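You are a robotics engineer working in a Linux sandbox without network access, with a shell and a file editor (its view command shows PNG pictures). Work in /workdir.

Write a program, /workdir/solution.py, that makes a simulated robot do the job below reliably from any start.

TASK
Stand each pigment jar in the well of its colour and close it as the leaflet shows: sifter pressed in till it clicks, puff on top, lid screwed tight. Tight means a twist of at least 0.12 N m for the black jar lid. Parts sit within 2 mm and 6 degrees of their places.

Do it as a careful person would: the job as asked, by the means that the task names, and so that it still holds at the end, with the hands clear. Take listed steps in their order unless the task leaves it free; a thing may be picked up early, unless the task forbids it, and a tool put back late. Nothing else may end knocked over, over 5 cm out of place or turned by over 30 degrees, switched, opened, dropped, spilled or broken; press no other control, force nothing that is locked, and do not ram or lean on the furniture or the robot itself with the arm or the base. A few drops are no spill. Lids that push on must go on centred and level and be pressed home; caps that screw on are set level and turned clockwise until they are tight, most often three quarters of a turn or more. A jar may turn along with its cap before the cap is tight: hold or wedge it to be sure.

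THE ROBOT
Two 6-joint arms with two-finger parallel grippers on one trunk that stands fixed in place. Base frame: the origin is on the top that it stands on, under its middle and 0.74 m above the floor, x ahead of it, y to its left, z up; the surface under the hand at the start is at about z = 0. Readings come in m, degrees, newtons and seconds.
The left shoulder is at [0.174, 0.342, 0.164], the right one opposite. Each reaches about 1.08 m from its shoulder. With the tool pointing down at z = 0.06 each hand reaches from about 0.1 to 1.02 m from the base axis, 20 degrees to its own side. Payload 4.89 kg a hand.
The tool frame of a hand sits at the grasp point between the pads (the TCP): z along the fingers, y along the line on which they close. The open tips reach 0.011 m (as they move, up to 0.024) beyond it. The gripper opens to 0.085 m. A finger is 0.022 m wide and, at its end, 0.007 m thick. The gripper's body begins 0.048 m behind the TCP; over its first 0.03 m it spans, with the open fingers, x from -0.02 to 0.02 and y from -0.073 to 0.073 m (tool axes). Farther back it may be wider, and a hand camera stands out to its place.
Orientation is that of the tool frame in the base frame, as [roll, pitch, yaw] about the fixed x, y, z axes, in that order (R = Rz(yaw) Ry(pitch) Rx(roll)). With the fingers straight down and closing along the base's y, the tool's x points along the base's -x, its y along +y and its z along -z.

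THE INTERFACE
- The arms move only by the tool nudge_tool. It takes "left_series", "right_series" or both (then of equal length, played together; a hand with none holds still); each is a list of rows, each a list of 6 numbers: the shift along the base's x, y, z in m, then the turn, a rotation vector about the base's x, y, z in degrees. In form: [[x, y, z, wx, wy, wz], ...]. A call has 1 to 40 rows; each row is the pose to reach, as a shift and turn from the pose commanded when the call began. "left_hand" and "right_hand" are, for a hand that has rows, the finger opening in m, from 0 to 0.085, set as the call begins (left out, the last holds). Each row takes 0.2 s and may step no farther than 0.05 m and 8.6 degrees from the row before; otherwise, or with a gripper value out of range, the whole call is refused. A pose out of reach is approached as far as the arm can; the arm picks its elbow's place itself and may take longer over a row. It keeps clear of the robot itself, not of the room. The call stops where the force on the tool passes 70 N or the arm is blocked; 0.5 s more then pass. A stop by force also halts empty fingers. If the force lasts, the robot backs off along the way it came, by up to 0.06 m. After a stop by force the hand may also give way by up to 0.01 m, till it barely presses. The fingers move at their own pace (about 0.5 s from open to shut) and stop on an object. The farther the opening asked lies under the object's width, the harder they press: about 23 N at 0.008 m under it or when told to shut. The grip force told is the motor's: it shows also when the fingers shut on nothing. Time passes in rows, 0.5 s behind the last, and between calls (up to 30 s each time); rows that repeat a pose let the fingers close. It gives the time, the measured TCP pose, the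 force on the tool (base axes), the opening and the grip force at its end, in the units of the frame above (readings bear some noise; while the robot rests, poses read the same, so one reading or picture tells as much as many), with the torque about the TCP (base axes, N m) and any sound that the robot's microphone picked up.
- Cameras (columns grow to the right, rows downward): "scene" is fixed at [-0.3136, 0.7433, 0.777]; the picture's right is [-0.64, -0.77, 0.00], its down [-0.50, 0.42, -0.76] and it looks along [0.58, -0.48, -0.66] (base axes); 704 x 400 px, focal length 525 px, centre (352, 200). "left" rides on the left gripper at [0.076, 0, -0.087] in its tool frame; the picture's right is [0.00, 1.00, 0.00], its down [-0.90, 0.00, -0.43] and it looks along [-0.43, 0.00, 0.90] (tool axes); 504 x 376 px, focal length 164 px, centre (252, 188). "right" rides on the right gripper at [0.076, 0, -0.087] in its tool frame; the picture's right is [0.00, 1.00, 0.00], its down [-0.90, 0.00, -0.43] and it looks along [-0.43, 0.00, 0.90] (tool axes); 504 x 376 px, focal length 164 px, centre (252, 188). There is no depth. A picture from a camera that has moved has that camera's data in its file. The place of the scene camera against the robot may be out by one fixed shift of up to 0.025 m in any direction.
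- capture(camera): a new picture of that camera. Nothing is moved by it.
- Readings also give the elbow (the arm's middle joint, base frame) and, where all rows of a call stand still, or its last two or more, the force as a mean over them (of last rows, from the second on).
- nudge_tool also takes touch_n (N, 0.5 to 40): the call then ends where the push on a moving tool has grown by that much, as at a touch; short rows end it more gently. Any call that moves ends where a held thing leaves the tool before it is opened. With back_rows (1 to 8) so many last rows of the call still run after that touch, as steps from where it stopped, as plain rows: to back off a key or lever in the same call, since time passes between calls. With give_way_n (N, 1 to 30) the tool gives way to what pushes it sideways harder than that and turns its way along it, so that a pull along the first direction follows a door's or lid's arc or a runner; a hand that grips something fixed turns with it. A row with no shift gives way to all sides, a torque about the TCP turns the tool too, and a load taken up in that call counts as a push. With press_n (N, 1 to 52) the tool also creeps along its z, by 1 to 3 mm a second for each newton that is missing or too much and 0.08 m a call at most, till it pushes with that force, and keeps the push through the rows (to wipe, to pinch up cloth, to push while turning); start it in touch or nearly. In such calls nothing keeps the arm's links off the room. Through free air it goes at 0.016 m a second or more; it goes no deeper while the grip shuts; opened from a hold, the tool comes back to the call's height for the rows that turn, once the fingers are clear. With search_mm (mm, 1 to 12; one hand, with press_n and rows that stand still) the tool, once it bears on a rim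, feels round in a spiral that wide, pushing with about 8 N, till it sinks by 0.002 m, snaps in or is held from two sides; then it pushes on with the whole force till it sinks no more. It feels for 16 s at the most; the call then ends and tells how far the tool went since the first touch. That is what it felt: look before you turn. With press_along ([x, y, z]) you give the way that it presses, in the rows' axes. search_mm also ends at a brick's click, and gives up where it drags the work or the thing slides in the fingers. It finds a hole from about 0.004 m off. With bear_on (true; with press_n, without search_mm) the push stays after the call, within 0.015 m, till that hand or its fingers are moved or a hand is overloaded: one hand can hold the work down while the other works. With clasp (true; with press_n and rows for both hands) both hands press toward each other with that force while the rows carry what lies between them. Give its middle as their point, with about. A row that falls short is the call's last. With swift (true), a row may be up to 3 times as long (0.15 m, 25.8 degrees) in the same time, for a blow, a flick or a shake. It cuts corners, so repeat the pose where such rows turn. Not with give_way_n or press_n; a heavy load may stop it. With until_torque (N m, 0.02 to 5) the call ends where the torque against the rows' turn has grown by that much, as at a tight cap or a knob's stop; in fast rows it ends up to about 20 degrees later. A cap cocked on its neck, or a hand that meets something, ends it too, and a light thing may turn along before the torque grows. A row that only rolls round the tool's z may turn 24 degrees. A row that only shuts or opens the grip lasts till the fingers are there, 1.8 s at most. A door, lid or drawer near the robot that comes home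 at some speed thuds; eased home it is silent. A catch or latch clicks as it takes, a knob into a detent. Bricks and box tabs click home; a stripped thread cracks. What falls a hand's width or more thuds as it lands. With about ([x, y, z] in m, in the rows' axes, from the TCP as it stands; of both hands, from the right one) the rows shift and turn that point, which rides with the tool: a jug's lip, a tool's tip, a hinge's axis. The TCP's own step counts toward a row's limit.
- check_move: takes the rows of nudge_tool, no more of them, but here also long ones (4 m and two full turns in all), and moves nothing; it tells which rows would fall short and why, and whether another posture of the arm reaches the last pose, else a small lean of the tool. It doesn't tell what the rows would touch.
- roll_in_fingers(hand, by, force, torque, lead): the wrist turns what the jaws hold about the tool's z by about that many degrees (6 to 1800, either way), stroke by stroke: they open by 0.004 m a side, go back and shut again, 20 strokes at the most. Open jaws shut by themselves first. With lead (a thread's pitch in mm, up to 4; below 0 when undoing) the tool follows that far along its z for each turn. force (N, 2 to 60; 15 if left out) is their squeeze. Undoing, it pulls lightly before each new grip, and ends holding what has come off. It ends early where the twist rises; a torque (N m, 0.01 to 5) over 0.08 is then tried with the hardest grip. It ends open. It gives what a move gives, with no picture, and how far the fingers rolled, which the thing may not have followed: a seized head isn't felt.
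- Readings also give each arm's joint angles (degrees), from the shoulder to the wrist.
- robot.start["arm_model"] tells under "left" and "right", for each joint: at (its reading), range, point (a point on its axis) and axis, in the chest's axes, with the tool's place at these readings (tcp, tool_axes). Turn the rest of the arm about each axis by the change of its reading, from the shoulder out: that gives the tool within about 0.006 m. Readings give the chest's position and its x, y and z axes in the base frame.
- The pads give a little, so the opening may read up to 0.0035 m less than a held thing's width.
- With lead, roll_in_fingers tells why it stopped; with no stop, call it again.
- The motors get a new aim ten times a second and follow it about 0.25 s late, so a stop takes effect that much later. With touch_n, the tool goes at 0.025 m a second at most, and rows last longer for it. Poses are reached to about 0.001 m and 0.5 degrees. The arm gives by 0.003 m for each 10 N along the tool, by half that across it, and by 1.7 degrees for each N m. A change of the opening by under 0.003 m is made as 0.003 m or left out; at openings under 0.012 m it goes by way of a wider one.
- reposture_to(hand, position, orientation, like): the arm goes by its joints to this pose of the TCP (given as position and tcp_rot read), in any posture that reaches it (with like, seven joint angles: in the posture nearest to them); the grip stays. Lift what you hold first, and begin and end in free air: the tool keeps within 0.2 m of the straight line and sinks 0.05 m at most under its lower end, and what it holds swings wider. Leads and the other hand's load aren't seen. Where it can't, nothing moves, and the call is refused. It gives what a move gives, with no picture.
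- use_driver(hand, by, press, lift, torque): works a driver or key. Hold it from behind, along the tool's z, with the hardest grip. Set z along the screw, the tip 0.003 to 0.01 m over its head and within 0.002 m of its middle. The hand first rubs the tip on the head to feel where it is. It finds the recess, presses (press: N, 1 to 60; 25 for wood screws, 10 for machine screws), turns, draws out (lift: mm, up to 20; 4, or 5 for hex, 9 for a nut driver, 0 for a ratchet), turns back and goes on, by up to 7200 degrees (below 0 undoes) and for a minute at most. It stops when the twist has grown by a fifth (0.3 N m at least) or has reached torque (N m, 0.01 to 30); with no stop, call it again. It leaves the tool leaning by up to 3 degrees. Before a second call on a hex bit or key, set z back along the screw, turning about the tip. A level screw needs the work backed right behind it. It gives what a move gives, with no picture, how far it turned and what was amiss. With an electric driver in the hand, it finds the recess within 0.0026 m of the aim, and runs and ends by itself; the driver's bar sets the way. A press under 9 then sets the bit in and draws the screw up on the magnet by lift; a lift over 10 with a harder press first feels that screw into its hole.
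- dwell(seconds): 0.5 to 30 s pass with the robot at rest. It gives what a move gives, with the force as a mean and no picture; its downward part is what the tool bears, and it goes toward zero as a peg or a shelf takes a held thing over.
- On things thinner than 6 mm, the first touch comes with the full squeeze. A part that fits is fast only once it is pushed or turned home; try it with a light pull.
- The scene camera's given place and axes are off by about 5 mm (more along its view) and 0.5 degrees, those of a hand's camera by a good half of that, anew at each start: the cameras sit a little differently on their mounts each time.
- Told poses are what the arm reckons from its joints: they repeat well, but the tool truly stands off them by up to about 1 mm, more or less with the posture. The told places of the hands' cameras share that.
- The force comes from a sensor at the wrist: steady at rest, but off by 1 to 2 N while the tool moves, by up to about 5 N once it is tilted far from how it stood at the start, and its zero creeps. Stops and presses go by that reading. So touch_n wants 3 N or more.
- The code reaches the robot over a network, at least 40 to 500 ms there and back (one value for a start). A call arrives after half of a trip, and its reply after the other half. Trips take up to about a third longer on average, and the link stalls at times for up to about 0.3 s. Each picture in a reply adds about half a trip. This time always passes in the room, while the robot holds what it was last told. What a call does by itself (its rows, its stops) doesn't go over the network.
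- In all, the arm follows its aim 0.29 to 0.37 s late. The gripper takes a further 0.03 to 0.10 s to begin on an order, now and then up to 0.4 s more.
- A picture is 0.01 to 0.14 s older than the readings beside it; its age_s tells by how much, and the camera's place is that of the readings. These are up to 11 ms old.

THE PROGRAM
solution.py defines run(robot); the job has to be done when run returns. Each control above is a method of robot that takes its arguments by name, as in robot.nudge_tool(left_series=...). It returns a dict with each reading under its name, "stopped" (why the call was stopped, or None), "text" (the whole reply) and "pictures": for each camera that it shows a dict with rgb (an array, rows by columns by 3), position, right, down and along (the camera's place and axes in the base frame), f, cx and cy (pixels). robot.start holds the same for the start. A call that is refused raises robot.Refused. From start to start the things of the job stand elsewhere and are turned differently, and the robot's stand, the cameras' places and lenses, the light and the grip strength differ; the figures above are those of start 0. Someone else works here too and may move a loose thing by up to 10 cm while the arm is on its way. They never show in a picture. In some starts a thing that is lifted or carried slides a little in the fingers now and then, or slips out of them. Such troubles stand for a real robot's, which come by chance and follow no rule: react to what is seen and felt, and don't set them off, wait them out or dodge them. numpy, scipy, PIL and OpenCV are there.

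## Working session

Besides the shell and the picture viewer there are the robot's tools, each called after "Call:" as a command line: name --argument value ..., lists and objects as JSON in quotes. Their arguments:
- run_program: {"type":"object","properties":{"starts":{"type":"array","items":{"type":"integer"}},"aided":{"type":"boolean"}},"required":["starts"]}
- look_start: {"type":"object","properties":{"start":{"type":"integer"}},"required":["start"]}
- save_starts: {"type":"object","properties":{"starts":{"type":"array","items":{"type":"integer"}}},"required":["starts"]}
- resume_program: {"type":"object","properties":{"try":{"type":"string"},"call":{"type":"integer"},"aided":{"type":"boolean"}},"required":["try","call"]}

Start 0 reads:
t: 0.0
left_position: [0.3908, 0.6691, 0.3592]
left_tcp_rot: [180.0, 0.0, -180.0]
left_ft_force: [0.0, 0.0, 0.0]
left_torque: [0.0, 0.0, 0.0]
left_width: 0.0853
left_grip_force: 0.1
left_joint angles: [-55.8, -13.6, 0.0, 100.0, 86.5, 90.0, -55.8]
left_elbow: [0.01, 0.3339, 0.577]
right_position: [0.5263, -0.3274, 0.2579]
right_tcp_rot: [180.0, 0.0, 180.0]
right_ft_force: [0.0, 0.0, 0.0]
right_torque: [0.0, 0.0, 0.0]
right_width: 0.0853
right_grip_force: 0.0
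right_joint angles: [-5.1, -3.5, 0.0, 106.5, 103.1, 90.0, -5.1]
right_elbow: [0.035, -0.411, 0.5879]
chest position: [0.0, 0.0001, 0.1642]
chest axes: [[1.0, 0.0, 0.0], [0.0, 1.0, 0.0], [0.0, 0.0, 1.0]]
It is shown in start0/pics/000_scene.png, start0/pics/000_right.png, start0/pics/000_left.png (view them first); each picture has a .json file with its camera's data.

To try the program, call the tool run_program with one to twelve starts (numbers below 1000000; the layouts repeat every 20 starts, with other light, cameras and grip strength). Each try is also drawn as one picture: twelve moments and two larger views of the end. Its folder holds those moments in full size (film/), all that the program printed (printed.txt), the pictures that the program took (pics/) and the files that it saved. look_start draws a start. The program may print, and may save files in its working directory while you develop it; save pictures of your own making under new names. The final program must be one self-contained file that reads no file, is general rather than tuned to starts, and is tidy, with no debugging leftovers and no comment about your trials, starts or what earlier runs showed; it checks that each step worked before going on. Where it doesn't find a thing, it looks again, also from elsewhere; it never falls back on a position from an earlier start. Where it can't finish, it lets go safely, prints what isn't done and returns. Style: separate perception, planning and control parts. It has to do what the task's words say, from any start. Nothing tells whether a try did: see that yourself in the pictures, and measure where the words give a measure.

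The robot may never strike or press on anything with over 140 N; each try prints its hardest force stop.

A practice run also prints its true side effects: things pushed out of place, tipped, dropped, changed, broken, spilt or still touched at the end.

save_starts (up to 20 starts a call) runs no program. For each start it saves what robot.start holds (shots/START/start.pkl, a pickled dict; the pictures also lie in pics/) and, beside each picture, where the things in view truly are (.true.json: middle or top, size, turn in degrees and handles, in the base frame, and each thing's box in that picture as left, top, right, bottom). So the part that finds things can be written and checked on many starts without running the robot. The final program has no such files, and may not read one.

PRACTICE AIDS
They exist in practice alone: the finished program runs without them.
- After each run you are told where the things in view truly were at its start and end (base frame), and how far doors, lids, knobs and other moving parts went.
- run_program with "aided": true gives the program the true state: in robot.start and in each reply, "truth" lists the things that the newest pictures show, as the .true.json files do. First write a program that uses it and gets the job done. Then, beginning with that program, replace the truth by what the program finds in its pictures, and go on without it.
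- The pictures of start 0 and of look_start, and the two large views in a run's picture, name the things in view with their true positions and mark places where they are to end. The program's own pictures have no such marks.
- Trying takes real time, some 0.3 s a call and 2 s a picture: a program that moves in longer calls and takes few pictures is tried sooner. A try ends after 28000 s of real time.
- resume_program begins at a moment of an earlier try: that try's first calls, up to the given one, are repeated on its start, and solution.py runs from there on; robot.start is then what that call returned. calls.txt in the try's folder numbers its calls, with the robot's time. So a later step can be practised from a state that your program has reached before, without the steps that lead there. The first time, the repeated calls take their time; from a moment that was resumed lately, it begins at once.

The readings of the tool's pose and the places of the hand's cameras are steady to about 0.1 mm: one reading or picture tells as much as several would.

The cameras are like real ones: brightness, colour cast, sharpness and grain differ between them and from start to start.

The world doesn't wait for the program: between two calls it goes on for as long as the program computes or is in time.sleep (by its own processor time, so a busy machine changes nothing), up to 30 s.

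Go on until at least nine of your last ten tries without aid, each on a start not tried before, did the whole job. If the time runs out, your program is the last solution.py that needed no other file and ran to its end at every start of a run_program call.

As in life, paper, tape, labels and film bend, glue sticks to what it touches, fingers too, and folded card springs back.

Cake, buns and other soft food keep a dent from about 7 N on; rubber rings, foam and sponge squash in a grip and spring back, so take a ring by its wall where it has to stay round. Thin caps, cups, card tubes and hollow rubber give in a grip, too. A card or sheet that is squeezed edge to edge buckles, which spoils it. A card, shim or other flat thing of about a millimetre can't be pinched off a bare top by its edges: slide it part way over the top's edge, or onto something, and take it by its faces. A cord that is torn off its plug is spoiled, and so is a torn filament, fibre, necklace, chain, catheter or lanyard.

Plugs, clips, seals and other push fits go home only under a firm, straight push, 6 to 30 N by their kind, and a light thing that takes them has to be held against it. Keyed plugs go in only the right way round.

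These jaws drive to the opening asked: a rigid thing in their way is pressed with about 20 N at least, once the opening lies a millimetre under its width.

```bash
cd /workdir; ls -laR . | head -50; cat start0/pics/*.json; nproc; free -g; python3 -c "import cv2, scipy, numpy; print(cv2.__version__, scipy.__version__, numpy.__version__)"; python3 --version
```

```text
.:
total 16
drwxr-xr-x  4 agent agent 4096 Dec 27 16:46 .
drwxr-xr-x 22 root  root  4096 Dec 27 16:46 ..
drwxr-xr-x  2 agent agent 4096 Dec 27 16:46 pics
drwxr-xr-x  3 agent agent 4096 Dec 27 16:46 start0

./pics:
total 8
drwxr-xr-x 2 agent agent 4096 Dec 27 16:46 .
drwxr-xr-x 4 agent agent 4096 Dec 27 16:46 ..

./start0:
total 12
drwxr-xr-x 3 agent agent 4096 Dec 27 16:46 .
drwxr-xr-x 4 agent agent 4096 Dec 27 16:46 ..
drwxr-xr-x 2 agent agent 4096 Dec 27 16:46 pics

./start0/pics:
total 912
drwxr-xr-x 2 agent agent   4096 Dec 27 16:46 .
drwxr-xr-x 3 agent agent   4096 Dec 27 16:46 ..
-rw-r--r-- 1 agent agent    196 Jan  1  1970 000_left.json
-rw-r--r-- 1 agent agent 277114 Jan  1  1970 000_left.png
-rw-r--r-- 1 agent agent    195 Jan  1  1970 000_right.json
-rw-r--r-- 1 agent agent 208500 Jan  1  1970 000_right.png
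-rw-r--r-- 1 agent agent    198 Jan  1  1970 000_scene.json
-rw-r--r-- 1 agent agent 423403 Jan  1  1970 000_scene.png
{"position": [0.3143, 0.6689, 0.4463], "right": [-0.0001, 1.0, -0.0008], "down": [0.9024, 0.0005, 0.4311], "along": [0.4311, -0.0007, -0.9024], "f": 163.6, "cx": 252.0, "cy": 188.0, "age_s": 0.14}{"position": [0.4491, -0.3272, 0.3448], "right": [0.0002, 1.0, -0.0007], "down": [0.902, 0.0002, 0.4317], "along": [0.4317, -0.0007, -0.902], "f": 163.6, "cx": 252.0, "cy": 188.0, "age_s": 0.129}{"position": [-0.3136, 0.7433, 0.777], "right": [-0.6385, -0.7696, 0.0], "down": [-0.5046, 0.4186, -0.755], "along": [0.5811, -0.4821, -0.6557], "f": 525.1, "cx": 352.0, "cy": 200.0, "age_s": 0.138}2
               total        used        free      shared  buff/cache   available
Mem:               3           0           3           0           0           3
Swap:              0           0           0
4.12.0 1.16.1 2.3.5
Python 3.13.15
```

View /workdir/start0/pics/000_scene.png

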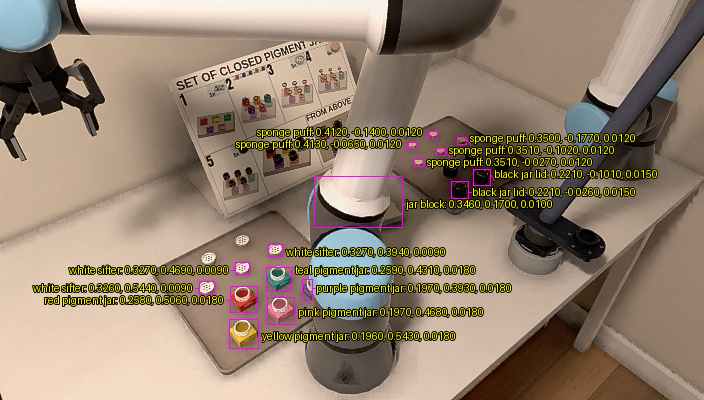

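View /workdir/start0/pics/000_right.png

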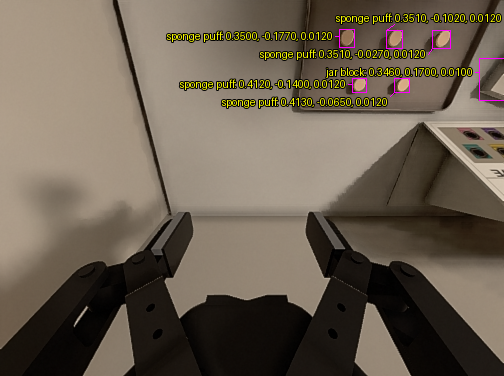

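View /workdir/start0/pics/000_left.png

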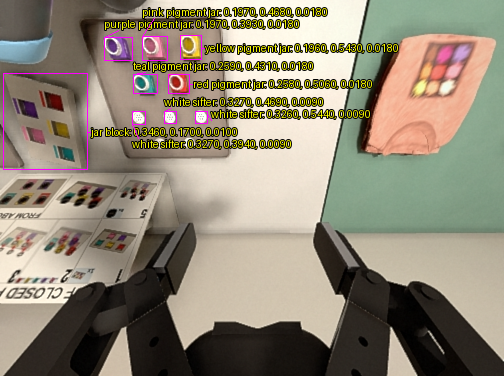

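Call:
save_starts --starts '[0,1,2,3,4,5,6,7,8,9,10,11,12,13,14,15,16,17,18,19]'

```text
shots/0: start.pkl, pics/000_scene.true.json, pics/000_right.true.json, pics/000_left.true.json
shots/1: start.pkl, pics/000_scene.true.json, pics/000_right.true.json, pics/000_left.true.json
shots/2: start.pkl, pics/000_scene.true.json, pics/000_right.true.json, pics/000_left.true.json
shots/3: start.pkl, pics/000_scene.true.json, pics/000_right.true.json, pics/000_left.true.json
shots/4: start.pkl, pics/000_scene.true.json, pics/000_right.true.json, pics/000_left.true.json
shots/5: start.pkl, pics/000_scene.true.json, pics/000_right.true.json, pics/000_left.true.json
shots/6: start.pkl, pics/000_scene.true.json, pics/000_right.true.json, pics/000_left.true.json
shots/7: start.pkl, pics/000_scene.true.json, pics/000_right.true.json, pics/000_left.true.json
shots/8: start.pkl, pics/000_scene.true.json, pics/000_right.true.json, pics/000_left.true.json
shots/9: start.pkl, pics/000_scene.true.json, pics/000_right.true.json, pics/000_left.true.json
shots/10: start.pkl, pics/000_scene.true.json, pics/000_right.true.json, pics/000_left.true.json
shots/11: start.pkl, pics/000_scene.true.json, pics/000_right.true.json, pics/000_left.true.json
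shots/12: start.pkl, pics/000_scene.true.json, pics/000_right.true.json, pics/000_left.true.json
shots/13: start.pkl, pics/000_scene.true.json, pics/000_right.true.json, pics/000_left.true.json
shots/14: start.pkl, pics/000_scene.true.json, pics/000_right.true.json, pics/000_left.true.json
shots/15: start.pkl, pics/000_scene.true.json, pics/000_right.true.json, pics/000_left.true.json
shots/16: start.pkl, pics/000_scene.true.json, pics/000_right.true.json, pics/000_left.true.json
shots/17: start.pkl, pics/000_scene.true.json, pics/000_right.true.json, pics/000_left.true.json
shots/18: start.pkl, pics/000_scene.true.json, pics/000_right.true.json, pics/000_left.true.json
shots/19: start.pkl, pics/000_scene.true.json, pics/000_right.true.json, pics/000_left.true.json
```

Call:
look_start --start 1

```text
t: 0.0
left_position: [0.3893, 0.6717, 0.3339]
left_tcp_rot: [-180.0, 0.0, -179.9]
left_ft_force: [0.0, 0.0, 0.0]
left_torque: [0.0, 0.0, 0.0]
left_width: 0.0853
left_grip_force: 0.0
left_joint angles: [-56.2, -13.6, 0.0, 103.7, 90.2, 90.0, -56.2]
left_elbow: [0.0099, 0.333, 0.577]
right_position: [0.6235, -0.3017, 0.2957]
right_tcp_rot: [180.0, 0.0, -179.9]
right_ft_force: [0.0, 0.0, 0.0]
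right_torque: [0.0, 0.0, 0.0]
right_width: 0.0853
right_grip_force: 0.2
right_joint angles: [-1.6, 9.5, 0.0, 87.1, 96.7, 90.0, -1.7]
right_elbow: [0.1311, -0.4151, 0.5829]
chest position: [-0.0001, -0.0002, 0.164]
chest axes: [[1.0, 0.0004, 0.0], [-0.0004, 1.0, 0.0], [0.0, 0.0, 1.0]]
pictures: runs/002_start1/pics/000_scene.png, runs/002_start1/pics/000_right.png, runs/002_start1/pics/000_left.png
```

```bash
cd /workdir; cat shots/0/pics/000_scene.true.json; echo; ls shots/0/pics; python3 -c "
import pickle
d=pickle.load(open('shots/0/start.pkl','rb'))
for k,v in d.items():
    if k=='pictures':
        for c,p in v.items(): print(c,{a:(b if a!='rgb' else b.shape) for a,b in p.items()})
    else: print(k,':',v)
"
```

```text
{"time_s": 0.0, "things": [{"name": "jar block", "centre": [0.346, 0.17, 0.01], "size": [0.19, 0.124, 0.019], "yaw": -15.0, "tilt": 0, "foot_top_z": [0.0, 0.019], "box": [314, 176, 402, 227]}, {"name": "red pigment jar", "centre": [0.258, 0.506, 0.018], "size": [0.034, 0.034, 0.028], "yaw": -90.0, "tilt": 0, "foot_top_z": [0.004, 0.032], "box": [230, 286, 257, 312]}, {"name": "sponge puff", "centre": [0.351, -0.027, 0.012], "size": [0.02, 0.02, 0.008], "yaw": -91.0, "tilt": 0, "foot_top_z": [0.008, 0.016], "box": [414, 159, 423, 166]}, {"name": "yellow pigment jar", "centre": [0.196, 0.543, 0.018], "size": [0.034, 0.034, 0.028], "yaw": -90.0, "tilt": 0, "foot_top_z": [0.004, 0.032], "box": [229, 319, 258, 348]}, {"name": "sponge puff", "centre": [0.351, -0.102, 0.012], "size": [0.02, 0.02, 0.008], "yaw": -91.0, "tilt": 0, "foot_top_z": [0.008, 0.016], "box": [436, 148, 445, 155]}, {"name": "teal pigment jar", "centre": [0.259, 0.431, 0.018], "size": [0.034, 0.034, 0.028], "yaw": -90.0, "tilt": 0, "foot_top_z": [0.004, 0.032], "box": [266, 267, 291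, 291]}, {"name": "sponge puff", "centre": [0.35, -0.177, 0.012], "size": [0.02, 0.02, 0.008], "yaw": -91.0, "tilt": 0, "foot_top_z": [0.008, 0.016], "box": [457, 137, 466, 144]}, {"name": "purple pigment jar", "centre": [0.197, 0.393, 0.018], "size": [0.034, 0.034, 0.028], "yaw": -90.0, "tilt": 0, "foot_top_z": [0.004, 0.032], "box": [302, 279, 312, 300]}, {"name": "sponge puff", "centre": [0.413, -0.065, 0.012], "size": [0.02, 0.02, 0.008], "yaw": -91.0, "tilt": 0, "foot_top_z": [0.008, 0.016], "box": [408, 142, 416, 148]}, {"name": "pink pigment jar", "centre": [0.197, 0.468, 0.018], "size": [0.034, 0.034, 0.028], "yaw": -90.0, "tilt": 0, "foot_top_z": [0.004, 0.032], "box": [267, 297, 294, 324]}, {"name": "sponge puff", "centre": [0.412, -0.14, 0.012], "size": [0.02, 0.02, 0.008], "yaw": -91.0, "tilt": 0, "foot_top_z": [0.008, 0.016], "box": [429, 131, 437, 138]}, {"name": "white sifter", "centre": [0.326, 0.544, 0.009], "size": [0.027, 0.027, 0.009], "yaw": -90.0, "tilt": 0, "foot_top_z": [0.004, 0.013], "box": [199, 281, 214, 294]}, {"name": "black jar lid", "centre": [0.221, -0.026, 0.015], "size": [0.034, 0.034, 0.021], "yaw": -91.0, "tilt": 0, "foot_top_z": [0.004, 0.025], "box": [451, 181, 468, 198]}, {"name": "white sifter", "centre": [0.327, 0.469, 0.009], "size": [0.027, 0.027, 0.009], "yaw": -90.0, "tilt": 0, "foot_top_z": [0.004, 0.013], "box": [235, 262, 249, 274]}, {"name": "black jar lid", "centre": [0.221, -0.101, 0.015], "size": [0.034, 0.034, 0.021], "yaw": -91.0, "tilt": 0, "foot_top_z": [0.004, 0.025], "box": [473, 169, 490, 185]}, {"name": "white sifter", "centre": [0.327, 0.394, 0.009], "size": [0.027, 0.027, 0.009], "yaw": -90.0, "tilt": 0, "foot_top_z": [0.004, 0.013], "box": [268, 244, 282, 256]}]}
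000_left.json
000_left.png
000_left.true.json
000_right.json
000_right.png
000_right.true.json
000_scene.json
000_scene.png
000_scene.true.json
stopped : None
text : t: 0.0
left_position: [0.3908, 0.6691, 0.3592]
left_tcp_rot: [180.0, 0.0, -180.0]
left_ft_force: [0.0, 0.0, 0.0]
left_torque: [0.0, 0.0, 0.0]
left_width: 0.0853
left_grip_force: 0.1
left_joint angles: [-55.8, -13.6, 0.0, 100.0, 86.5, 90.0, -55.8]
left_elbow: [0.01, 0.3339, 0.577]
right_position: [0.5263, -0.3274, 0.2579]
right_tcp_rot: [180.0, 0.0, 180.0]
right_ft_force: [0.0, 0.0, 0.0]
right_torque: [0.0, 0.0, 0.0]
right_width: 0.0853
right_grip_force: 0.0
right_joint angles: [-5.1, -3.5, 0.0, 106.5, 103.1, 90.0, -5.1]
right_elbow: [0.035, -0.411, 0.5879]
chest position: [0.0, 0.0001, 0.1642]
chest axes: [[1.0, 0.0, 0.0], [0.0, 1.0, 0.0], [0.0, 0.0, 1.0]]
t : 0.0
left_position : [0.3908, 0.6691, 0.3592]
left_tcp_rot : [180.0, 0.0, -180.0]
left_ft_force : [0.0, 0.0, 0.0]
left_torque : [0.0, 0.0, 0.0]
left_width : 0.0853
left_grip_force : 0.1
left_joint angles : [-55.8, -13.6, 0.0, 100.0, 86.5, 90.0, -55.8]
left_elbow : [0.01, 0.3339, 0.577]
right_position : [0.5263, -0.3274, 0.2579]
right_tcp_rot : [180.0, 0.0, 180.0]
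right_ft_force : [0.0, 0.0, 0.0]
right_torque : [0.0, 0.0, 0.0]
right_width : 0.0853
right_grip_force : 0.0
right_joint angles : [-5.1, -3.5, 0.0, 106.5, 103.1, 90.0, -5.1]
right_elbow : [0.035, -0.411, 0.5879]
chest position : [0.0, 0.0001, 0.1642]
chest axes : [[1.0, 0.0, 0.0], [0.0, 1.0, 0.0], [0.0, 0.0, 1.0]]
scene {'position': array([-0.3136,  0.7433,  0.777 ]), 'right': array([-0.6385, -0.7696,  0.    ]), 'down': array([-0.5046,  0.4186, -0.755 ]), 'along': array([ 0.5811, -0.4821, -0.6557]), 'f': 525.1, 'cx': 352.0, 'cy': 200.0, 'age_s': 0.138, 'rgb': (400, 704, 3)}
right {'position': array([ 0.4491, -0.3272,  0.3448]), 'right': array([ 2.e-04,  1.e+00, -7.e-04]), 'down': array([9.020e-01, 2.000e-04, 4.317e-01]), 'along': array([ 4.317e-01, -7.000e-04, -9.020e-01]), 'f': 163.6, 'cx': 252.0, 'cy': 188.0, 'age_s': 0.129, 'rgb': (376, 504, 3)}
left {'position': array([0.3143, 0.6689, 0.4463]), 'right': array([-1.e-04,  1.e+00, -8.e-04]), 'down': array([9.024e-01, 5.000e-04, 4.311e-01]), 'along': array([ 4.311e-01, -7.000e-04, -9.024e-01]), 'f': 163.6, 'cx': 252.0, 'cy': 188.0, 'age_s': 0.14, 'rgb': (376, 504, 3)}
arm_model : {'left': {'at': [-55.85, -13.55, 0.0, 100.04, 86.49, 90.0, -55.83], 'range': [[-170.0, 170.0], [-95.0, 112.0], [0.0, 0.0], [2.0, 164.0], [-66.0, 273.0], [-170.0, 170.0], [-175.0, 175.0]], 'point': [[0.06, 0.42, 0.0], [0.1742, 0.3425, 0.0], [0.1742, 0.3425, 0.0], [0.0099, 0.3336, 0.4132], [0.2295, 0.6574, 0.4372], [0.3346, 0.5861, 0.4372], [0.3908, 0.6689, 0.3372]], 'axis': [[0.0, 0.0, -1.0], [-0.8275, 0.5614, 0.0], [0.0, 0.0, 0.0], [-0.8275, 0.5614, 0.0], [0.8275, -0.5614, 0.0], [0.5614, 0.8275, 0.0], [-0.0001, 0.0, 1.0]], 'slides': [False, False, False, False, False, False, False], 'tcp': [0.3908, 0.6689, 0.1952], 'tool_axes': [[-1.0, -0.0003, -0.0001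], [-0.0003, 1.0, 0.0], [0.0001, 0.0, -1.0]]}, 'right': {'at': [-5.14, -3.49, 0.0, 106.52, 103.06, 90.02, -5.15], 'range': [[-170.0, 170.0], [-95.0, 112.0], [0.0, 0.0], [2.0, 164.0], [-66.0, 273.0], [-170.0, 170.0], [-175.0, 175.0]], 'point': [[0.06, -0.42, 0.0], [0.0724, -0.2826, 0.0], [0.0724, -0.2826, 0.0], [0.0348, -0.4107, 0.4242], [0.4152, -0.4449, 0.3359], [0.4266, -0.3184, 0.3359], [0.5263, -0.3274, 0.236]], 'axis': [[0.0, 0.0, 1.0], [0.0896, 0.996, 0.0], [0.0, 0.0, 0.0], [0.0896, 0.996, 0.0], [-0.0896, -0.996, 0.0], [-0.996, 0.0896, -0.0007], [0.0007, -0.0004, -1.0]], 'slides': [False, False, False, False, False, False, False], 'tcp': [0.5263, -0.3275, 0.0939], 'tool_axes': [[-1.0, -0.0001, -0.0007], [-0.0001, 1.0, -0.0004], [0.0007, -0.0004, -1.0]]}}
```

View /workdir/runs/002_start1/pics/000_scene.png

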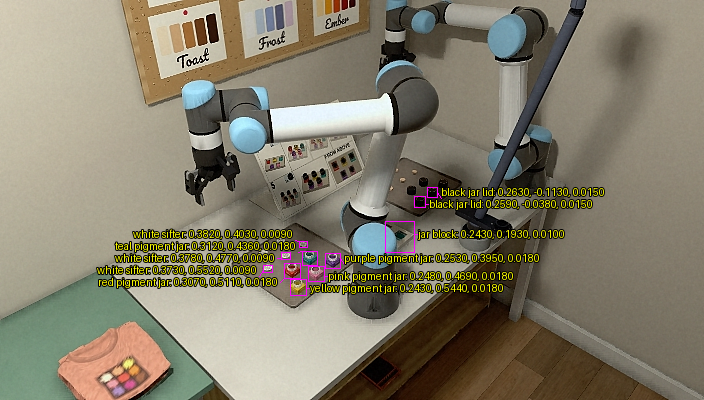

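```bash
cd /workdir; cat > montage.py <<'E'
import pickle, numpy as np, cv2
for cam in ['scene','left','right']:
    ims=[]
    for s in range(20):
        d=pickle.load(open(f'shots/{s}/start.pkl','rb'))
        im=d['pictures'][cam]['rgb'][:,:,::-1].copy()
        cv2.putText(im,str(s),(5,25),0,0.9,(0,0,255),2)
        ims.append(im)
    if cam=='scene':
        for k in range(2):
            sub=ims[k*10:k*10+10]+[ims[0]*0]*2
            cv2.imwrite(f'pics/m_{cam}{k}.png',np.vstack([np.hstack(sub[i*3:i*3+3]) for i in range(4)]))
    else:
        cv2.imwrite(f'pics/m_{cam}.png',np.vstack([np.hstack(ims[i*4:i*4+4]) for i in range(5)]))
E
python3 montage.py
python3 - <<'E'
import json,pickle,numpy as np
for s in range(20):
    d=pickle.load(open(f'/workdir/shots/{s}/start.pkl','rb'))
    T={}
    for c in ['scene','left','right']:
        for t in json.load(open(f'/workdir/shots/{s}/pics/000_{c}.true.json'))['things']:
            T[(t['name'],tuple(t['centre']))]=t
    print('==',s,d['left_position'],d['right_position'],d['left_tcp_rot'],d['right_tcp_rot'],d['pictures']['scene']['position'],d['pictures']['left']['f'],d['pictures']['right']['f'], d['arm_model']['left']['point'][0], d['arm_model']['right']['point'][0])
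    names=sorted(set(k[0] for k in T))
    for n in names:
        print('   ',n,[(*t['centre'],t['yaw']) for k,t in T.items() if k[0]==n], set(tuple(t['size']) for k,t in T.items() if k[0]==n))
E
```

```text
== 0 [0.3908, 0.6691, 0.3592] [0.5263, -0.3274, 0.2579] [180.0, 0.0, -180.0] [180.0, 0.0, 180.0] [-0.3136  0.7433  0.777 ] 163.6 163.6 [0.06, 0.42, 0.0] [0.06, -0.42, 0.0]
    black jar lid [(0.221, -0.026, 0.015, -91.0), (0.221, -0.101, 0.015, -91.0)] {(0.034, 0.034, 0.021)}
    jar block [(0.346, 0.17, 0.01, -15.0)] {(0.19, 0.124, 0.019)}
    pink pigment jar [(0.197, 0.468, 0.018, -90.0)] {(0.034, 0.034, 0.028)}
    purple pigment jar [(0.197, 0.393, 0.018, -90.0)] {(0.034, 0.034, 0.028)}
    red pigment jar [(0.258, 0.506, 0.018, -90.0)] {(0.034, 0.034, 0.028)}
    sponge puff [(0.351, -0.027, 0.012, -91.0), (0.351, -0.102, 0.012, -91.0), (0.35, -0.177, 0.012, -91.0), (0.413, -0.065, 0.012, -91.0), (0.412, -0.14, 0.012, -91.0)] {(0.02, 0.02, 0.008)}
    teal pigment jar [(0.259, 0.431, 0.018, -90.0)] {(0.034, 0.034, 0.028)}
    white sifter [(0.326, 0.544, 0.009, -90.0), (0.327, 0.469, 0.009, -90.0), (0.327, 0.394, 0.009, -90.0)] {(0.027, 0.027, 0.009)}
    yellow pigment jar [(0.196, 0.543, 0.018, -90.0)] {(0.034, 0.034, 0.028)}
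== 1 [0.3893, 0.6717, 0.3339] [0.6235, -0.3017, 0.2957] [-180.0, 0.0, -179.9] [180.0, 0.0, -179.9] [-0.6905  1.2735  1.1455] 163.6 163.6 [0.06, 0.42, 0.0] [0.06, -0.42, 0.0]
    black jar lid [(0.259, -0.038, 0.015, -87.0), (0.263, -0.113, 0.015, -87.0)] {(0.034, 0.034, 0.021)}
    jar block [(0.243, 0.193, 0.01, -176.0)] {(0.19, 0.124, 0.019)}
    pink pigment jar [(0.248, 0.469, 0.018, -86.0)] {(0.034, 0.034, 0.028)}
    purple pigment jar [(0.253, 0.395, 0.018, -86.0)] {(0.034, 0.034, 0.028)}
    red pigment jar [(0.307, 0.511, 0.018, -86.0)] {(0.034, 0.034, 0.028)}
    sponge puff [(0.389, -0.031, 0.012, -87.0), (0.393, -0.106, 0.012, -87.0), (0.397, -0.181, 0.012, -87.0), (0.453, -0.065, 0.012, -87.0), (0.457, -0.14, 0.012, -87.0)] {(0.02, 0.02, 0.008)}
    teal pigment jar [(0.312, 0.436, 0.018, -86.0)] {(0.034, 0.034, 0.028)}
    white sifter [(0.373, 0.552, 0.009, -86.0), (0.378, 0.477, 0.009, -86.0), (0.382, 0.403, 0.009, -86.0)] {(0.027, 0.027, 0.009)}
    yellow pigment jar [(0.243, 0.544, 0.018, -86.0)] {(0.034, 0.034, 0.028)}
== 2 [0.4903, 0.5258, 0.2539] [0.5267, -0.3864, 0.3487] [-179.9, 0.0, -179.9] [-179.8, -0.1, -179.9] [ 0.0807 -0.0262  1.1366] 163.6 163.6 [0.06, 0.42, 0.0] [0.06, -0.42, 0.0]
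    black jar lid [(0.254, -0.089, 0.015, -92.0), (0.251, -0.164, 0.015, -92.0)] {(0.034, 0.034, 0.021)}
    jar block [(0.333, 0.134, 0.01, -153.0)] {(0.19, 0.124, 0.019)}
    pink pigment jar [(0.273, 0.41, 0.018, -89.0)] {(0.034, 0.034, 0.028)}
    purple pigment jar [(0.275, 0.335, 0.018, -89.0)] {(0.034, 0.034, 0.028)}
    red pigment jar [(0.334, 0.449, 0.018, -89.0)] {(0.034, 0.034, 0.028)}
    sponge puff [(0.383, -0.093, 0.012, -92.0), (0.381, -0.168, 0.012, -92.0), (0.379, -0.243, 0.012, -92.0), (0.444, -0.132, 0.012, -92.0), (0.442, -0.207, 0.012, -92.0)] {(0.02, 0.02, 0.008)}
    teal pigment jar [(0.336, 0.374, 0.018, -89.0)] {(0.034, 0.034, 0.028)}
    white sifter [(0.401, 0.488, 0.009, -89.0), (0.403, 0.413, 0.009, -89.0), (0.404, 0.338, 0.009, -89.0)] {(0.027, 0.027, 0.009)}
    yellow pigment jar [(0.271, 0.485, 0.018, -89.0)] {(0.034, 0.034, 0.028)}
== 3 [0.538, 0.1589, 0.3231] [0.479, -0.2919, 0.314] [180.0, 0.0, -179.9] [179.9, 0.0, -180.0] [0.0314 0.8825 0.6642] 163.6 163.6 [0.06, 0.42, 0.0] [0.06, -0.42, 0.0]
    black jar lid [(0.268, -0.028, 0.015, -88.0), (0.271, -0.103, 0.015, -88.0)] {(0.034, 0.034, 0.021)}
    jar block [(0.261, 0.148, 0.01, -9.0)] {(0.19, 0.124, 0.019)}
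    pink pigment jar [(0.253, 0.478, 0.018, -98.0)] {(0.034, 0.034, 0.028)}
    purple pigment jar [(0.243, 0.404, 0.018, -98.0)] {(0.034, 0.034, 0.028)}
    red pigment jar [(0.32, 0.507, 0.018, -98.0)] {(0.034, 0.034, 0.028)}
    sponge puff [(0.398, -0.023, 0.012, -88.0), (0.401, -0.097, 0.012, -88.0), (0.405, -0.172, 0.012, -88.0), (0.462, -0.057, 0.012, -88.0), (0.465, -0.132, 0.012, -88.0)] {(0.02, 0.02, 0.008)}
    teal pigment jar [(0.31, 0.433, 0.018, -98.0)] {(0.034, 0.034, 0.028)}
    white sifter [(0.392, 0.536, 0.009, -98.0), (0.382, 0.461, 0.009, -98.0), (0.372, 0.387, 0.009, -98.0)] {(0.027, 0.027, 0.009)}
    yellow pigment jar [(0.263, 0.553, 0.018, -98.0)] {(0.034, 0.034, 0.028)}
== 4 [0.5421, 0.1461, 0.3426] [0.5898, -0.3324, 0.3005] [-180.0, 0.1, 180.0] [-180.0, 0.0, -179.9] [0.1031 0.9014 0.6984] 163.6 163.6 [0.06, 0.42, 0.0] [0.06, -0.42, 0.0]
    black jar lid [(0.265, -0.025, 0.015, -90.0), (0.265, -0.1, 0.015, -90.0)] {(0.034, 0.034, 0.021)}
    jar block [(0.395, 0.172, 0.01, 147.0)] {(0.19, 0.124, 0.019)}
    pink pigment jar [(0.25, 0.463, 0.018, -93.0)] {(0.034, 0.034, 0.028)}
    purple pigment jar [(0.247, 0.388, 0.018, -93.0)] {(0.034, 0.034, 0.028)}
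    red pigment jar [(0.314, 0.497, 0.018, -93.0)] {(0.034, 0.034, 0.028)}
    sponge puff [(0.395, -0.025, 0.012, -90.0), (0.395, -0.1, 0.012, -90.0), (0.395, -0.175, 0.012, -90.0), (0.457, -0.062, 0.012, -90.0), (0.457, -0.137, 0.012, -90.0)] {(0.02, 0.02, 0.008)}
    teal pigment jar [(0.311, 0.422, 0.018, -93.0)] {(0.034, 0.034, 0.028)}
    white sifter [(0.384, 0.531, 0.009, -93.0), (0.38, 0.457, 0.009, -93.0), (0.377, 0.382, 0.009, -93.0)] {(0.027, 0.027, 0.009)}
    yellow pigment jar [(0.254, 0.537, 0.018, -93.0)] {(0.034, 0.034, 0.028)}
== 5 [0.5236, 0.2019, 0.3237] [0.61, -0.3127, 0.2927] [180.0, 0.0, 180.0] [-180.0, 0.0, -179.9] [-0.0662  0.8103  0.7748] 163.6 163.6 [0.06, 0.42, 0.0] [0.06, -0.42, 0.0]
    black jar lid [(0.257, -0.034, 0.015, -92.0), (0.254, -0.109, 0.015, -92.0)] {(0.034, 0.034, 0.021)}
    jar block [(0.263, 0.167, 0.01, -1.0)] {(0.19, 0.124, 0.019)}
    pink pigment jar [(0.252, 0.486, 0.018, -91.0)] {(0.034, 0.034, 0.028)}
    purple pigment jar [(0.251, 0.411, 0.018, -91.0)] {(0.034, 0.034, 0.028)}
    red pigment jar [(0.314, 0.523, 0.018, -91.0)] {(0.034, 0.034, 0.028)}
    sponge puff [(0.387, -0.039, 0.012, -92.0), (0.384, -0.114, 0.012, -92.0), (0.381, -0.189, 0.012, -92.0), (0.447, -0.079, 0.012, -92.0), (0.444, -0.154, 0.012, -92.0)] {(0.02, 0.02, 0.008)}
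    teal pigment jar [(0.313, 0.448, 0.018, -91.0)] {(0.034, 0.034, 0.028)}
    white sifter [(0.383, 0.56, 0.009, -91.0), (0.382, 0.485, 0.009, -91.0), (0.381, 0.41, 0.009, -91.0)] {(0.027, 0.027, 0.009)}
    yellow pigment jar [(0.253, 0.561, 0.018, -91.0)] {(0.034, 0.034, 0.028)}
== 6 [0.5468, 0.1282, 0.3289] [0.4383, -0.3497, 0.3011] [-179.9, 0.1, -179.9] [180.0, 0.0, -179.9] [-0.0281 -0.4381  0.8448] 163.6 163.6 [0.06, 0.42, 0.0] [0.06, -0.42, 0.0]
    black jar lid [(0.268, -0.083, 0.015, -89.0), (0.269, -0.158, 0.015, -89.0)] {(0.034, 0.034, 0.021)}
    jar block [(0.316, 0.152, 0.01, 89.0)] {(0.19, 0.124, 0.019)}
    pink pigment jar [(0.248, 0.415, 0.018, -86.0)] {(0.034, 0.034, 0.028)}
    purple pigment jar [(0.253, 0.34, 0.018, -86.0)] {(0.034, 0.034, 0.028)}
    red pigment jar [(0.307, 0.457, 0.018, -86.0)] {(0.034, 0.034, 0.028)}
    sponge puff [(0.398, -0.081, 0.012, -89.0), (0.399, -0.156, 0.012, -89.0), (0.4, -0.231, 0.012, -89.0), (0.46, -0.118, 0.012, -89.0), (0.461, -0.193, 0.012, -89.0)] {(0.02, 0.02, 0.008)}
    teal pigment jar [(0.312, 0.382, 0.018, -86.0)] {(0.034, 0.034, 0.028)}
    white sifter [(0.372, 0.499, 0.009, -86.0), (0.377, 0.424, 0.009, -86.0), (0.383, 0.35, 0.009, -86.0)] {(0.027, 0.027, 0.009)}
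    yellow pigment jar [(0.242, 0.49, 0.018, -86.0)] {(0.034, 0.034, 0.028)}
== 7 [0.5753, 0.6675, 0.3432] [0.5283, -0.3255, 0.3501] [-180.0, 0.0, 180.0] [180.0, 0.0, 180.0] [-0.4298  0.9594  1.0453] 163.6 163.6 [0.06, 0.42, 0.0] [0.06, -0.42, 0.0]
    black jar lid [(0.244, -0.042, 0.015, -87.0), (0.248, -0.117, 0.015, -87.0)] {(0.034, 0.034, 0.021)}
    jar block [(0.265, 0.177, 0.01, 106.0)] {(0.19, 0.124, 0.019)}
    pink pigment jar [(0.258, 0.459, 0.018, -89.0)] {(0.034, 0.034, 0.028)}
    purple pigment jar [(0.26, 0.384, 0.018, -89.0)] {(0.034, 0.034, 0.028)}
    red pigment jar [(0.319, 0.498, 0.018, -89.0)] {(0.034, 0.034, 0.028)}
    sponge puff [(0.374, -0.036, 0.012, -87.0), (0.377, -0.111, 0.012, -87.0), (0.381, -0.186, 0.012, -87.0), (0.437, -0.07, 0.012, -87.0), (0.441, -0.145, 0.012, -87.0)] {(0.02, 0.02, 0.008)}
    teal pigment jar [(0.321, 0.423, 0.018, -89.0)] {(0.034, 0.034, 0.028)}
    white sifter [(0.387, 0.537, 0.009, -89.0), (0.388, 0.462, 0.009, -89.0), (0.39, 0.387, 0.009, -89.0)] {(0.027, 0.027, 0.009)}
    yellow pigment jar [(0.257, 0.534, 0.018, -89.0)] {(0.034, 0.034, 0.028)}
== 8 [0.3908, 0.6542, 0.3713] [0.5719, -0.2428, 0.312] [180.0, 0.0, -180.0] [180.0, 0.1, 180.0] [-0.4157  0.9232  1.0465] 163.6 163.6 [0.06, 0.42, 0.0] [0.06, -0.42, 0.0]
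    black jar lid [(0.246, -0.037, 0.015, -88.0), (0.248, -0.112, 0.015, -88.0)] {(0.034, 0.034, 0.021)}
    jar block [(0.392, 0.159, 0.01, 168.0)] {(0.19, 0.124, 0.019)}
    pink pigment jar [(0.257, 0.456, 0.018, -91.0)] {(0.034, 0.034, 0.028)}
    purple pigment jar [(0.256, 0.381, 0.018, -91.0)] {(0.034, 0.034, 0.028)}
    red pigment jar [(0.319, 0.493, 0.018, -91.0)] {(0.034, 0.034, 0.028)}
    sponge puff [(0.375, -0.032, 0.012, -88.0), (0.378, -0.107, 0.012, -88.0), (0.38, -0.182, 0.012, -88.0), (0.439, -0.068, 0.012, -88.0), (0.441, -0.143, 0.012, -88.0)] {(0.02, 0.02, 0.008)}
    teal pigment jar [(0.319, 0.418, 0.018, -91.0)] {(0.034, 0.034, 0.028)}
    white sifter [(0.388, 0.529, 0.009, -91.0), (0.387, 0.454, 0.009, -91.0), (0.386, 0.379, 0.009, -91.0)] {(0.027, 0.027, 0.009)}
    yellow pigment jar [(0.258, 0.531, 0.018, -91.0)] {(0.034, 0.034, 0.028)}
== 9 [0.3907, 0.6602, 0.3983] [0.503, -0.2498, 0.3024] [180.0, 0.0, -180.0] [-180.0, 0.0, 179.9] [0.0827 0.2391 1.1285] 163.6 163.6 [0.06, 0.42, 0.0] [0.06, -0.42, 0.0]
    black jar lid [(0.265, -0.037, 0.015, -95.0), (0.259, -0.111, 0.015, -95.0)] {(0.034, 0.034, 0.021)}
    jar block [(0.307, 0.196, 0.01, -23.0)] {(0.19, 0.124, 0.019)}
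    pink pigment jar [(0.25, 0.466, 0.018, -93.0)] {(0.034, 0.034, 0.028)}
    purple pigment jar [(0.246, 0.391, 0.018, -93.0)] {(0.034, 0.034, 0.028)}
    red pigment jar [(0.314, 0.5, 0.018, -93.0)] {(0.034, 0.034, 0.028)}
    sponge puff [(0.394, -0.047, 0.012, -95.0), (0.388, -0.122, 0.012, -95.0), (0.382, -0.197, 0.012, -95.0), (0.453, -0.089, 0.012, -95.0), (0.447, -0.164, 0.012, -95.0)] {(0.02, 0.02, 0.008)}
    teal pigment jar [(0.31, 0.425, 0.018, -93.0)] {(0.034, 0.034, 0.028)}
    white sifter [(0.384, 0.533, 0.009, -93.0), (0.38, 0.458, 0.009, -93.0), (0.375, 0.383, 0.009, -93.0)] {(0.027, 0.027, 0.009)}
    yellow pigment jar [(0.255, 0.541, 0.018, -93.0)] {(0.034, 0.034, 0.028)}
== 10 [0.3911, 0.6528, 0.3619] [0.5292, -0.3293, 0.2793] [180.0, 0.0, -180.0] [-180.0, 0.0, 180.0] [0.0395 0.2971 1.1472] 163.6 163.6 [0.06, 0.42, 0.0] [0.06, -0.42, 0.0]
    black jar lid [(0.246, -0.038, 0.015, -84.0), (0.254, -0.113, 0.015, -84.0)] {(0.034, 0.034, 0.021)}
    jar block [(0.221, 0.161, 0.01, 7.0)] {(0.19, 0.124, 0.019)}
    pink pigment jar [(0.271, 0.46, 0.018, -87.0)] {(0.034, 0.034, 0.028)}
    purple pigment jar [(0.275, 0.385, 0.018, -87.0)] {(0.034, 0.034, 0.028)}
    red pigment jar [(0.331, 0.5, 0.018, -87.0)] {(0.034, 0.034, 0.028)}
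    sponge puff [(0.375, -0.024, 0.012, -84.0), (0.383, -0.099, 0.012, -84.0), (0.391, -0.173, 0.012, -84.0), (0.441, -0.055, 0.012, -84.0), (0.449, -0.129, 0.012, -84.0)] {(0.02, 0.02, 0.008)}
    teal pigment jar [(0.335, 0.425, 0.018, -87.0)] {(0.034, 0.034, 0.028)}
    white sifter [(0.397, 0.541, 0.009, -87.0), (0.401, 0.466, 0.009, -87.0), (0.405, 0.391, 0.009, -87.0)] {(0.027, 0.027, 0.009)}
    yellow pigment jar [(0.267, 0.534, 0.018, -87.0)] {(0.034, 0.034, 0.028)}
== 11 [0.3844, 0.6674, 0.3439] [0.5606, -0.26, 0.3299] [-180.0, -0.1, 180.0] [180.0, 0.0, 180.0] [-0.078   0.0224  0.8267] 163.6 163.6 [0.06, 0.42, 0.0] [0.06, -0.42, 0.0]
    black jar lid [(0.25, -0.026, 0.015, -90.0), (0.249, -0.101, 0.015, -90.0)] {(0.034, 0.034, 0.021)}
    jar block [(0.327, 0.182, 0.01, 119.0)] {(0.19, 0.124, 0.019)}
    pink pigment jar [(0.249, 0.469, 0.018, -94.0)] {(0.034, 0.034, 0.028)}
    purple pigment jar [(0.243, 0.394, 0.018, -94.0)] {(0.034, 0.034, 0.028)}
    red pigment jar [(0.313, 0.502, 0.018, -94.0)] {(0.034, 0.034, 0.028)}
    sponge puff [(0.38, -0.027, 0.012, -90.0), (0.379, -0.102, 0.012, -90.0), (0.379, -0.177, 0.012, -90.0), (0.442, -0.065, 0.012, -90.0), (0.441, -0.14, 0.012, -90.0)] {(0.02, 0.02, 0.008)}
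    teal pigment jar [(0.308, 0.427, 0.018, -94.0)] {(0.034, 0.034, 0.028)}
    white sifter [(0.383, 0.534, 0.009, -94.0), (0.378, 0.46, 0.009, -94.0), (0.373, 0.385, 0.009, -94.0)] {(0.027, 0.027, 0.009)}
    yellow pigment jar [(0.254, 0.544, 0.018, -94.0)] {(0.034, 0.034, 0.028)}
== 12 [0.52, 0.2106, 0.3222] [0.4972, -0.2614, 0.2718] [180.0, 0.0, -180.0] [180.0, 0.1, 180.0] [0.0109 0.0606 1.058 ] 163.6 163.6 [0.06, 0.42, 0.0] [0.06, -0.42, 0.0]
    black jar lid [(0.253, -0.056, 0.015, -85.0), (0.259, -0.131, 0.015, -85.0)] {(0.034, 0.034, 0.021)}
    jar block [(0.367, 0.171, 0.01, 38.0)] {(0.19, 0.124, 0.019)}
    pink pigment jar [(0.256, 0.495, 0.018, -96.0)] {(0.034, 0.034, 0.028)}
    purple pigment jar [(0.248, 0.42, 0.018, -96.0)] {(0.034, 0.034, 0.028)}
    red pigment jar [(0.322, 0.525, 0.018, -96.0)] {(0.034, 0.034, 0.028)}
    sponge puff [(0.382, -0.044, 0.012, -85.0), (0.389, -0.119, 0.012, -85.0), (0.396, -0.194, 0.012, -85.0), (0.447, -0.076, 0.012, -85.0), (0.454, -0.151, 0.012, -85.0)] {(0.02, 0.02, 0.008)}
    teal pigment jar [(0.313, 0.451, 0.018, -96.0)] {(0.034, 0.034, 0.028)}
    white sifter [(0.393, 0.555, 0.009, -96.0), (0.385, 0.481, 0.009, -96.0), (0.377, 0.406, 0.009, -96.0)] {(0.027, 0.027, 0.009)}
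    yellow pigment jar [(0.264, 0.569, 0.018, -96.0)] {(0.034, 0.034, 0.028)}
== 13 [0.5368, 0.1623, 0.317] [0.5861, -0.2363, 0.2828] [180.0, 0.0, 180.0] [180.0, 0.0, 180.0] [0.0926 0.8375 0.7848] 163.6 163.6 [0.06, 0.42, 0.0] [0.06, -0.42, 0.0]
    black jar lid [(0.255, -0.02, 0.015, -93.0), (0.251, -0.095, 0.015, -93.0)] {(0.034, 0.034, 0.021)}
    jar block [(0.384, 0.186, 0.01, 142.0)] {(0.19, 0.124, 0.019)}
    pink pigment jar [(0.277, 0.466, 0.018, -91.0)] {(0.034, 0.034, 0.028)}
    purple pigment jar [(0.276, 0.391, 0.018, -91.0)] {(0.034, 0.034, 0.028)}
    red pigment jar [(0.339, 0.503, 0.018, -91.0)] {(0.034, 0.034, 0.028)}
    sponge puff [(0.384, -0.026, 0.012, -93.0), (0.381, -0.101, 0.012, -93.0), (0.378, -0.176, 0.012, -93.0), (0.445, -0.066, 0.012, -93.0), (0.441, -0.141, 0.012, -93.0)] {(0.02, 0.02, 0.008)}
    teal pigment jar [(0.338, 0.428, 0.018, -91.0)] {(0.034, 0.034, 0.028)}
    white sifter [(0.408, 0.54, 0.009, -91.0), (0.407, 0.465, 0.009, -91.0), (0.406, 0.39, 0.009, -91.0)] {(0.027, 0.027, 0.009)}
    yellow pigment jar [(0.278, 0.541, 0.018, -91.0)] {(0.034, 0.034, 0.028)}
== 14 [0.4592, 0.4418, 0.2455] [0.406, -0.3865, 0.2561] [-180.0, 0.0, 180.0] [-180.0, 0.2, 180.0] [0.0026 0.0144 1.0633] 163.6 163.6 [0.06, 0.42, 0.0] [0.06, -0.42, 0.0]
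    black jar lid [(0.22, -0.131, 0.015, -93.0), (0.216, -0.206, 0.015, -93.0)] {(0.034, 0.034, 0.021)}
    jar block [(0.208, 0.072, 0.01, 104.0)] {(0.19, 0.124, 0.019)}
    pink pigment jar [(0.199, 0.357, 0.018, -91.0)] {(0.034, 0.034, 0.028)}
    purple pigment jar [(0.198, 0.282, 0.018, -91.0)] {(0.034, 0.034, 0.028)}
    red pigment jar [(0.262, 0.393, 0.018, -91.0)] {(0.034, 0.034, 0.028)}
    sponge puff [(0.35, -0.138, 0.012, -93.0), (0.346, -0.213, 0.012, -93.0), (0.342, -0.288, 0.012, -93.0), (0.41, -0.179, 0.012, -93.0), (0.406, -0.253, 0.012, -93.0)] {(0.02, 0.02, 0.008)}
    teal pigment jar [(0.26, 0.318, 0.018, -91.0)] {(0.034, 0.034, 0.028)}
    white sifter [(0.33, 0.43, 0.009, -91.0), (0.329, 0.355, 0.009, -91.0), (0.328, 0.28, 0.009, -91.0)] {(0.027, 0.027, 0.009)}
    yellow pigment jar [(0.2, 0.432, 0.018, -91.0)] {(0.034, 0.034, 0.028)}
== 15 [0.5446, 0.1349, 0.309] [0.6577, -0.2844, 0.3017] [-180.0, 0.1, -179.9] [179.8, 0.0, 179.9] [-0.0486  0.7706  0.8112] 163.6 163.6 [0.06, 0.42, 0.0] [0.06, -0.42, 0.0]
    black jar lid [(0.243, -0.032, 0.015, -87.0), (0.247, -0.107, 0.015, -87.0)] {(0.034, 0.034, 0.021)}
    jar block [(0.312, 0.18, 0.01, -10.0)] {(0.19, 0.124, 0.019)}
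    pink pigment jar [(0.265, 0.46, 0.018, -90.0)] {(0.034, 0.034, 0.028)}
    purple pigment jar [(0.265, 0.385, 0.018, -90.0)] {(0.034, 0.034, 0.028)}
    red pigment jar [(0.327, 0.498, 0.018, -90.0)] {(0.034, 0.034, 0.028)}
    sponge puff [(0.373, -0.026, 0.012, -87.0), (0.377, -0.1, 0.012, -87.0), (0.381, -0.175, 0.012, -87.0), (0.437, -0.06, 0.012, -87.0), (0.441, -0.135, 0.012, -87.0)] {(0.02, 0.02, 0.008)}
    teal pigment jar [(0.327, 0.423, 0.018, -90.0)] {(0.034, 0.034, 0.028)}
    white sifter [(0.395, 0.535, 0.009, -90.0), (0.395, 0.46, 0.009, -90.0), (0.395, 0.385, 0.009, -90.0)] {(0.027, 0.027, 0.009)}
    yellow pigment jar [(0.265, 0.535, 0.018, -90.0)] {(0.034, 0.034, 0.028)}
== 16 [0.5311, 0.1808, 0.2579] [0.6173, -0.3602, 0.351] [180.0, 0.0, -179.9] [-179.8, 0.1, -179.9] [-0.1632  0.8125  0.7256] 163.6 163.6 [0.06, 0.42, 0.0] [0.06, -0.42, 0.0]
    black jar lid [(0.259, -0.018, 0.015, -96.0), (0.251, -0.093, 0.015, -96.0)] {(0.034, 0.034, 0.021)}
    jar block [(0.285, 0.191, 0.01, 62.0)] {(0.19, 0.124, 0.019)}
    pink pigment jar [(0.274, 0.477, 0.018, -90.0)] {(0.034, 0.034, 0.028)}
    purple pigment jar [(0.274, 0.402, 0.018, -90.0)] {(0.034, 0.034, 0.028)}
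    red pigment jar [(0.336, 0.515, 0.018, -90.0)] {(0.034, 0.034, 0.028)}
    sponge puff [(0.388, -0.033, 0.012, -96.0), (0.38, -0.108, 0.012, -96.0), (0.371, -0.182, 0.012, -96.0), (0.446, -0.077, 0.012, -96.0), (0.437, -0.152, 0.012, -96.0)] {(0.02, 0.02, 0.008)}
    teal pigment jar [(0.336, 0.44, 0.018, -90.0)] {(0.034, 0.034, 0.028)}
    white sifter [(0.404, 0.552, 0.009, -90.0), (0.404, 0.477, 0.009, -90.0), (0.404, 0.402, 0.009, -90.0)] {(0.027, 0.027, 0.009)}
    yellow pigment jar [(0.274, 0.552, 0.018, -90.0)] {(0.034, 0.034, 0.028)}
== 17 [0.5367, 0.1636, 0.2957] [0.5384, -0.2791, 0.2963] [-180.0, 0.0, 180.0] [180.0, 0.0, 179.9] [-0.0563  0.8398  0.7075] 163.6 163.6 [0.06, 0.42, 0.0] [0.06, -0.42, 0.0]
    black jar lid [(0.268, -0.036, 0.015, -90.0), (0.268, -0.111, 0.015, -90.0)] {(0.034, 0.034, 0.021)}
    jar block [(0.288, 0.168, 0.01, -39.0)] {(0.19, 0.124, 0.019)}
    pink pigment jar [(0.258, 0.477, 0.018, -90.0)] {(0.034, 0.034, 0.028)}
    purple pigment jar [(0.258, 0.402, 0.018, -90.0)] {(0.034, 0.034, 0.028)}
    red pigment jar [(0.32, 0.514, 0.018, -90.0)] {(0.034, 0.034, 0.028)}
    sponge puff [(0.398, -0.036, 0.012, -90.0), (0.398, -0.111, 0.012, -90.0), (0.398, -0.186, 0.012, -90.0), (0.46, -0.074, 0.012, -90.0), (0.46, -0.149, 0.012, -90.0)] {(0.02, 0.02, 0.008)}
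    teal pigment jar [(0.32, 0.439, 0.018, -90.0)] {(0.034, 0.034, 0.028)}
    white sifter [(0.388, 0.552, 0.009, -90.0), (0.388, 0.477, 0.009, -90.0), (0.388, 0.402, 0.009, -90.0)] {(0.027, 0.027, 0.009)}
    yellow pigment jar [(0.258, 0.552, 0.018, -90.0)] {(0.034, 0.034, 0.028)}
== 18 [0.523, 0.2031, 0.2704] [0.5946, -0.3059, 0.2583] [180.0, 0.0, -180.0] [-180.0, 0.0, 180.0] [ 0.0716 -0.0915  1.0775] 163.6 163.6 [0.06, 0.42, 0.0] [0.06, -0.42, 0.0]
    black jar lid [(0.272, -0.05, 0.015, -89.0), (0.273, -0.125, 0.015, -89.0)] {(0.034, 0.034, 0.021)}
    jar block [(0.258, 0.189, 0.01, 162.0)] {(0.19, 0.124, 0.019)}
    pink pigment jar [(0.247, 0.458, 0.018, -92.0)] {(0.034, 0.034, 0.028)}
    purple pigment jar [(0.245, 0.383, 0.018, -92.0)] {(0.034, 0.034, 0.028)}
    red pigment jar [(0.31, 0.494, 0.018, -92.0)] {(0.034, 0.034, 0.028)}
    sponge puff [(0.402, -0.049, 0.012, -89.0), (0.403, -0.124, 0.012, -89.0), (0.403, -0.199, 0.012, -89.0), (0.464, -0.086, 0.012, -89.0), (0.465, -0.161, 0.012, -89.0)] {(0.02, 0.02, 0.008)}
    teal pigment jar [(0.308, 0.419, 0.018, -92.0)] {(0.034, 0.034, 0.028)}
    white sifter [(0.38, 0.529, 0.009, -92.0), (0.377, 0.454, 0.009, -92.0), (0.375, 0.379, 0.009, -92.0)] {(0.027, 0.027, 0.009)}
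    yellow pigment jar [(0.25, 0.533, 0.018, -92.0)] {(0.034, 0.034, 0.028)}
== 19 [0.444, 0.4894, 0.3327] [0.4512, -0.457, 0.3369] [-180.0, 0.0, -179.9] [-179.9, 0.0, -179.8] [0.0269 0.8187 0.6504] 163.6 163.6 [0.06, 0.42, 0.0] [0.06, -0.42, 0.0]
    black jar lid [(0.255, -0.116, 0.015, -94.0), (0.249, -0.191, 0.015, -94.0)] {(0.034, 0.034, 0.021)}
    jar block [(0.288, 0.1, 0.01, -159.0)] {(0.19, 0.124, 0.019)}
    pink pigment jar [(0.254, 0.359, 0.018, -87.0)] {(0.034, 0.034, 0.028)}
    purple pigment jar [(0.258, 0.284, 0.018, -87.0)] {(0.034, 0.034, 0.028)}
    red pigment jar [(0.314, 0.399, 0.018, -87.0)] {(0.034, 0.034, 0.028)}
    sponge puff [(0.384, -0.126, 0.012, -94.0), (0.379, -0.2, 0.012, -94.0), (0.373, -0.275, 0.012, -94.0), (0.443, -0.167, 0.012, -94.0), (0.438, -0.242, 0.012, -94.0)] {(0.02, 0.02, 0.008)}
    teal pigment jar [(0.318, 0.324, 0.018, -87.0)] {(0.034, 0.034, 0.028)}
    white sifter [(0.38, 0.44, 0.009, -87.0), (0.384, 0.365, 0.009, -87.0), (0.387, 0.29, 0.009, -87.0)] {(0.027, 0.027, 0.009)}
    yellow pigment jar [(0.25, 0.433, 0.018, -87.0)] {(0.034, 0.034, 0.028)}
```

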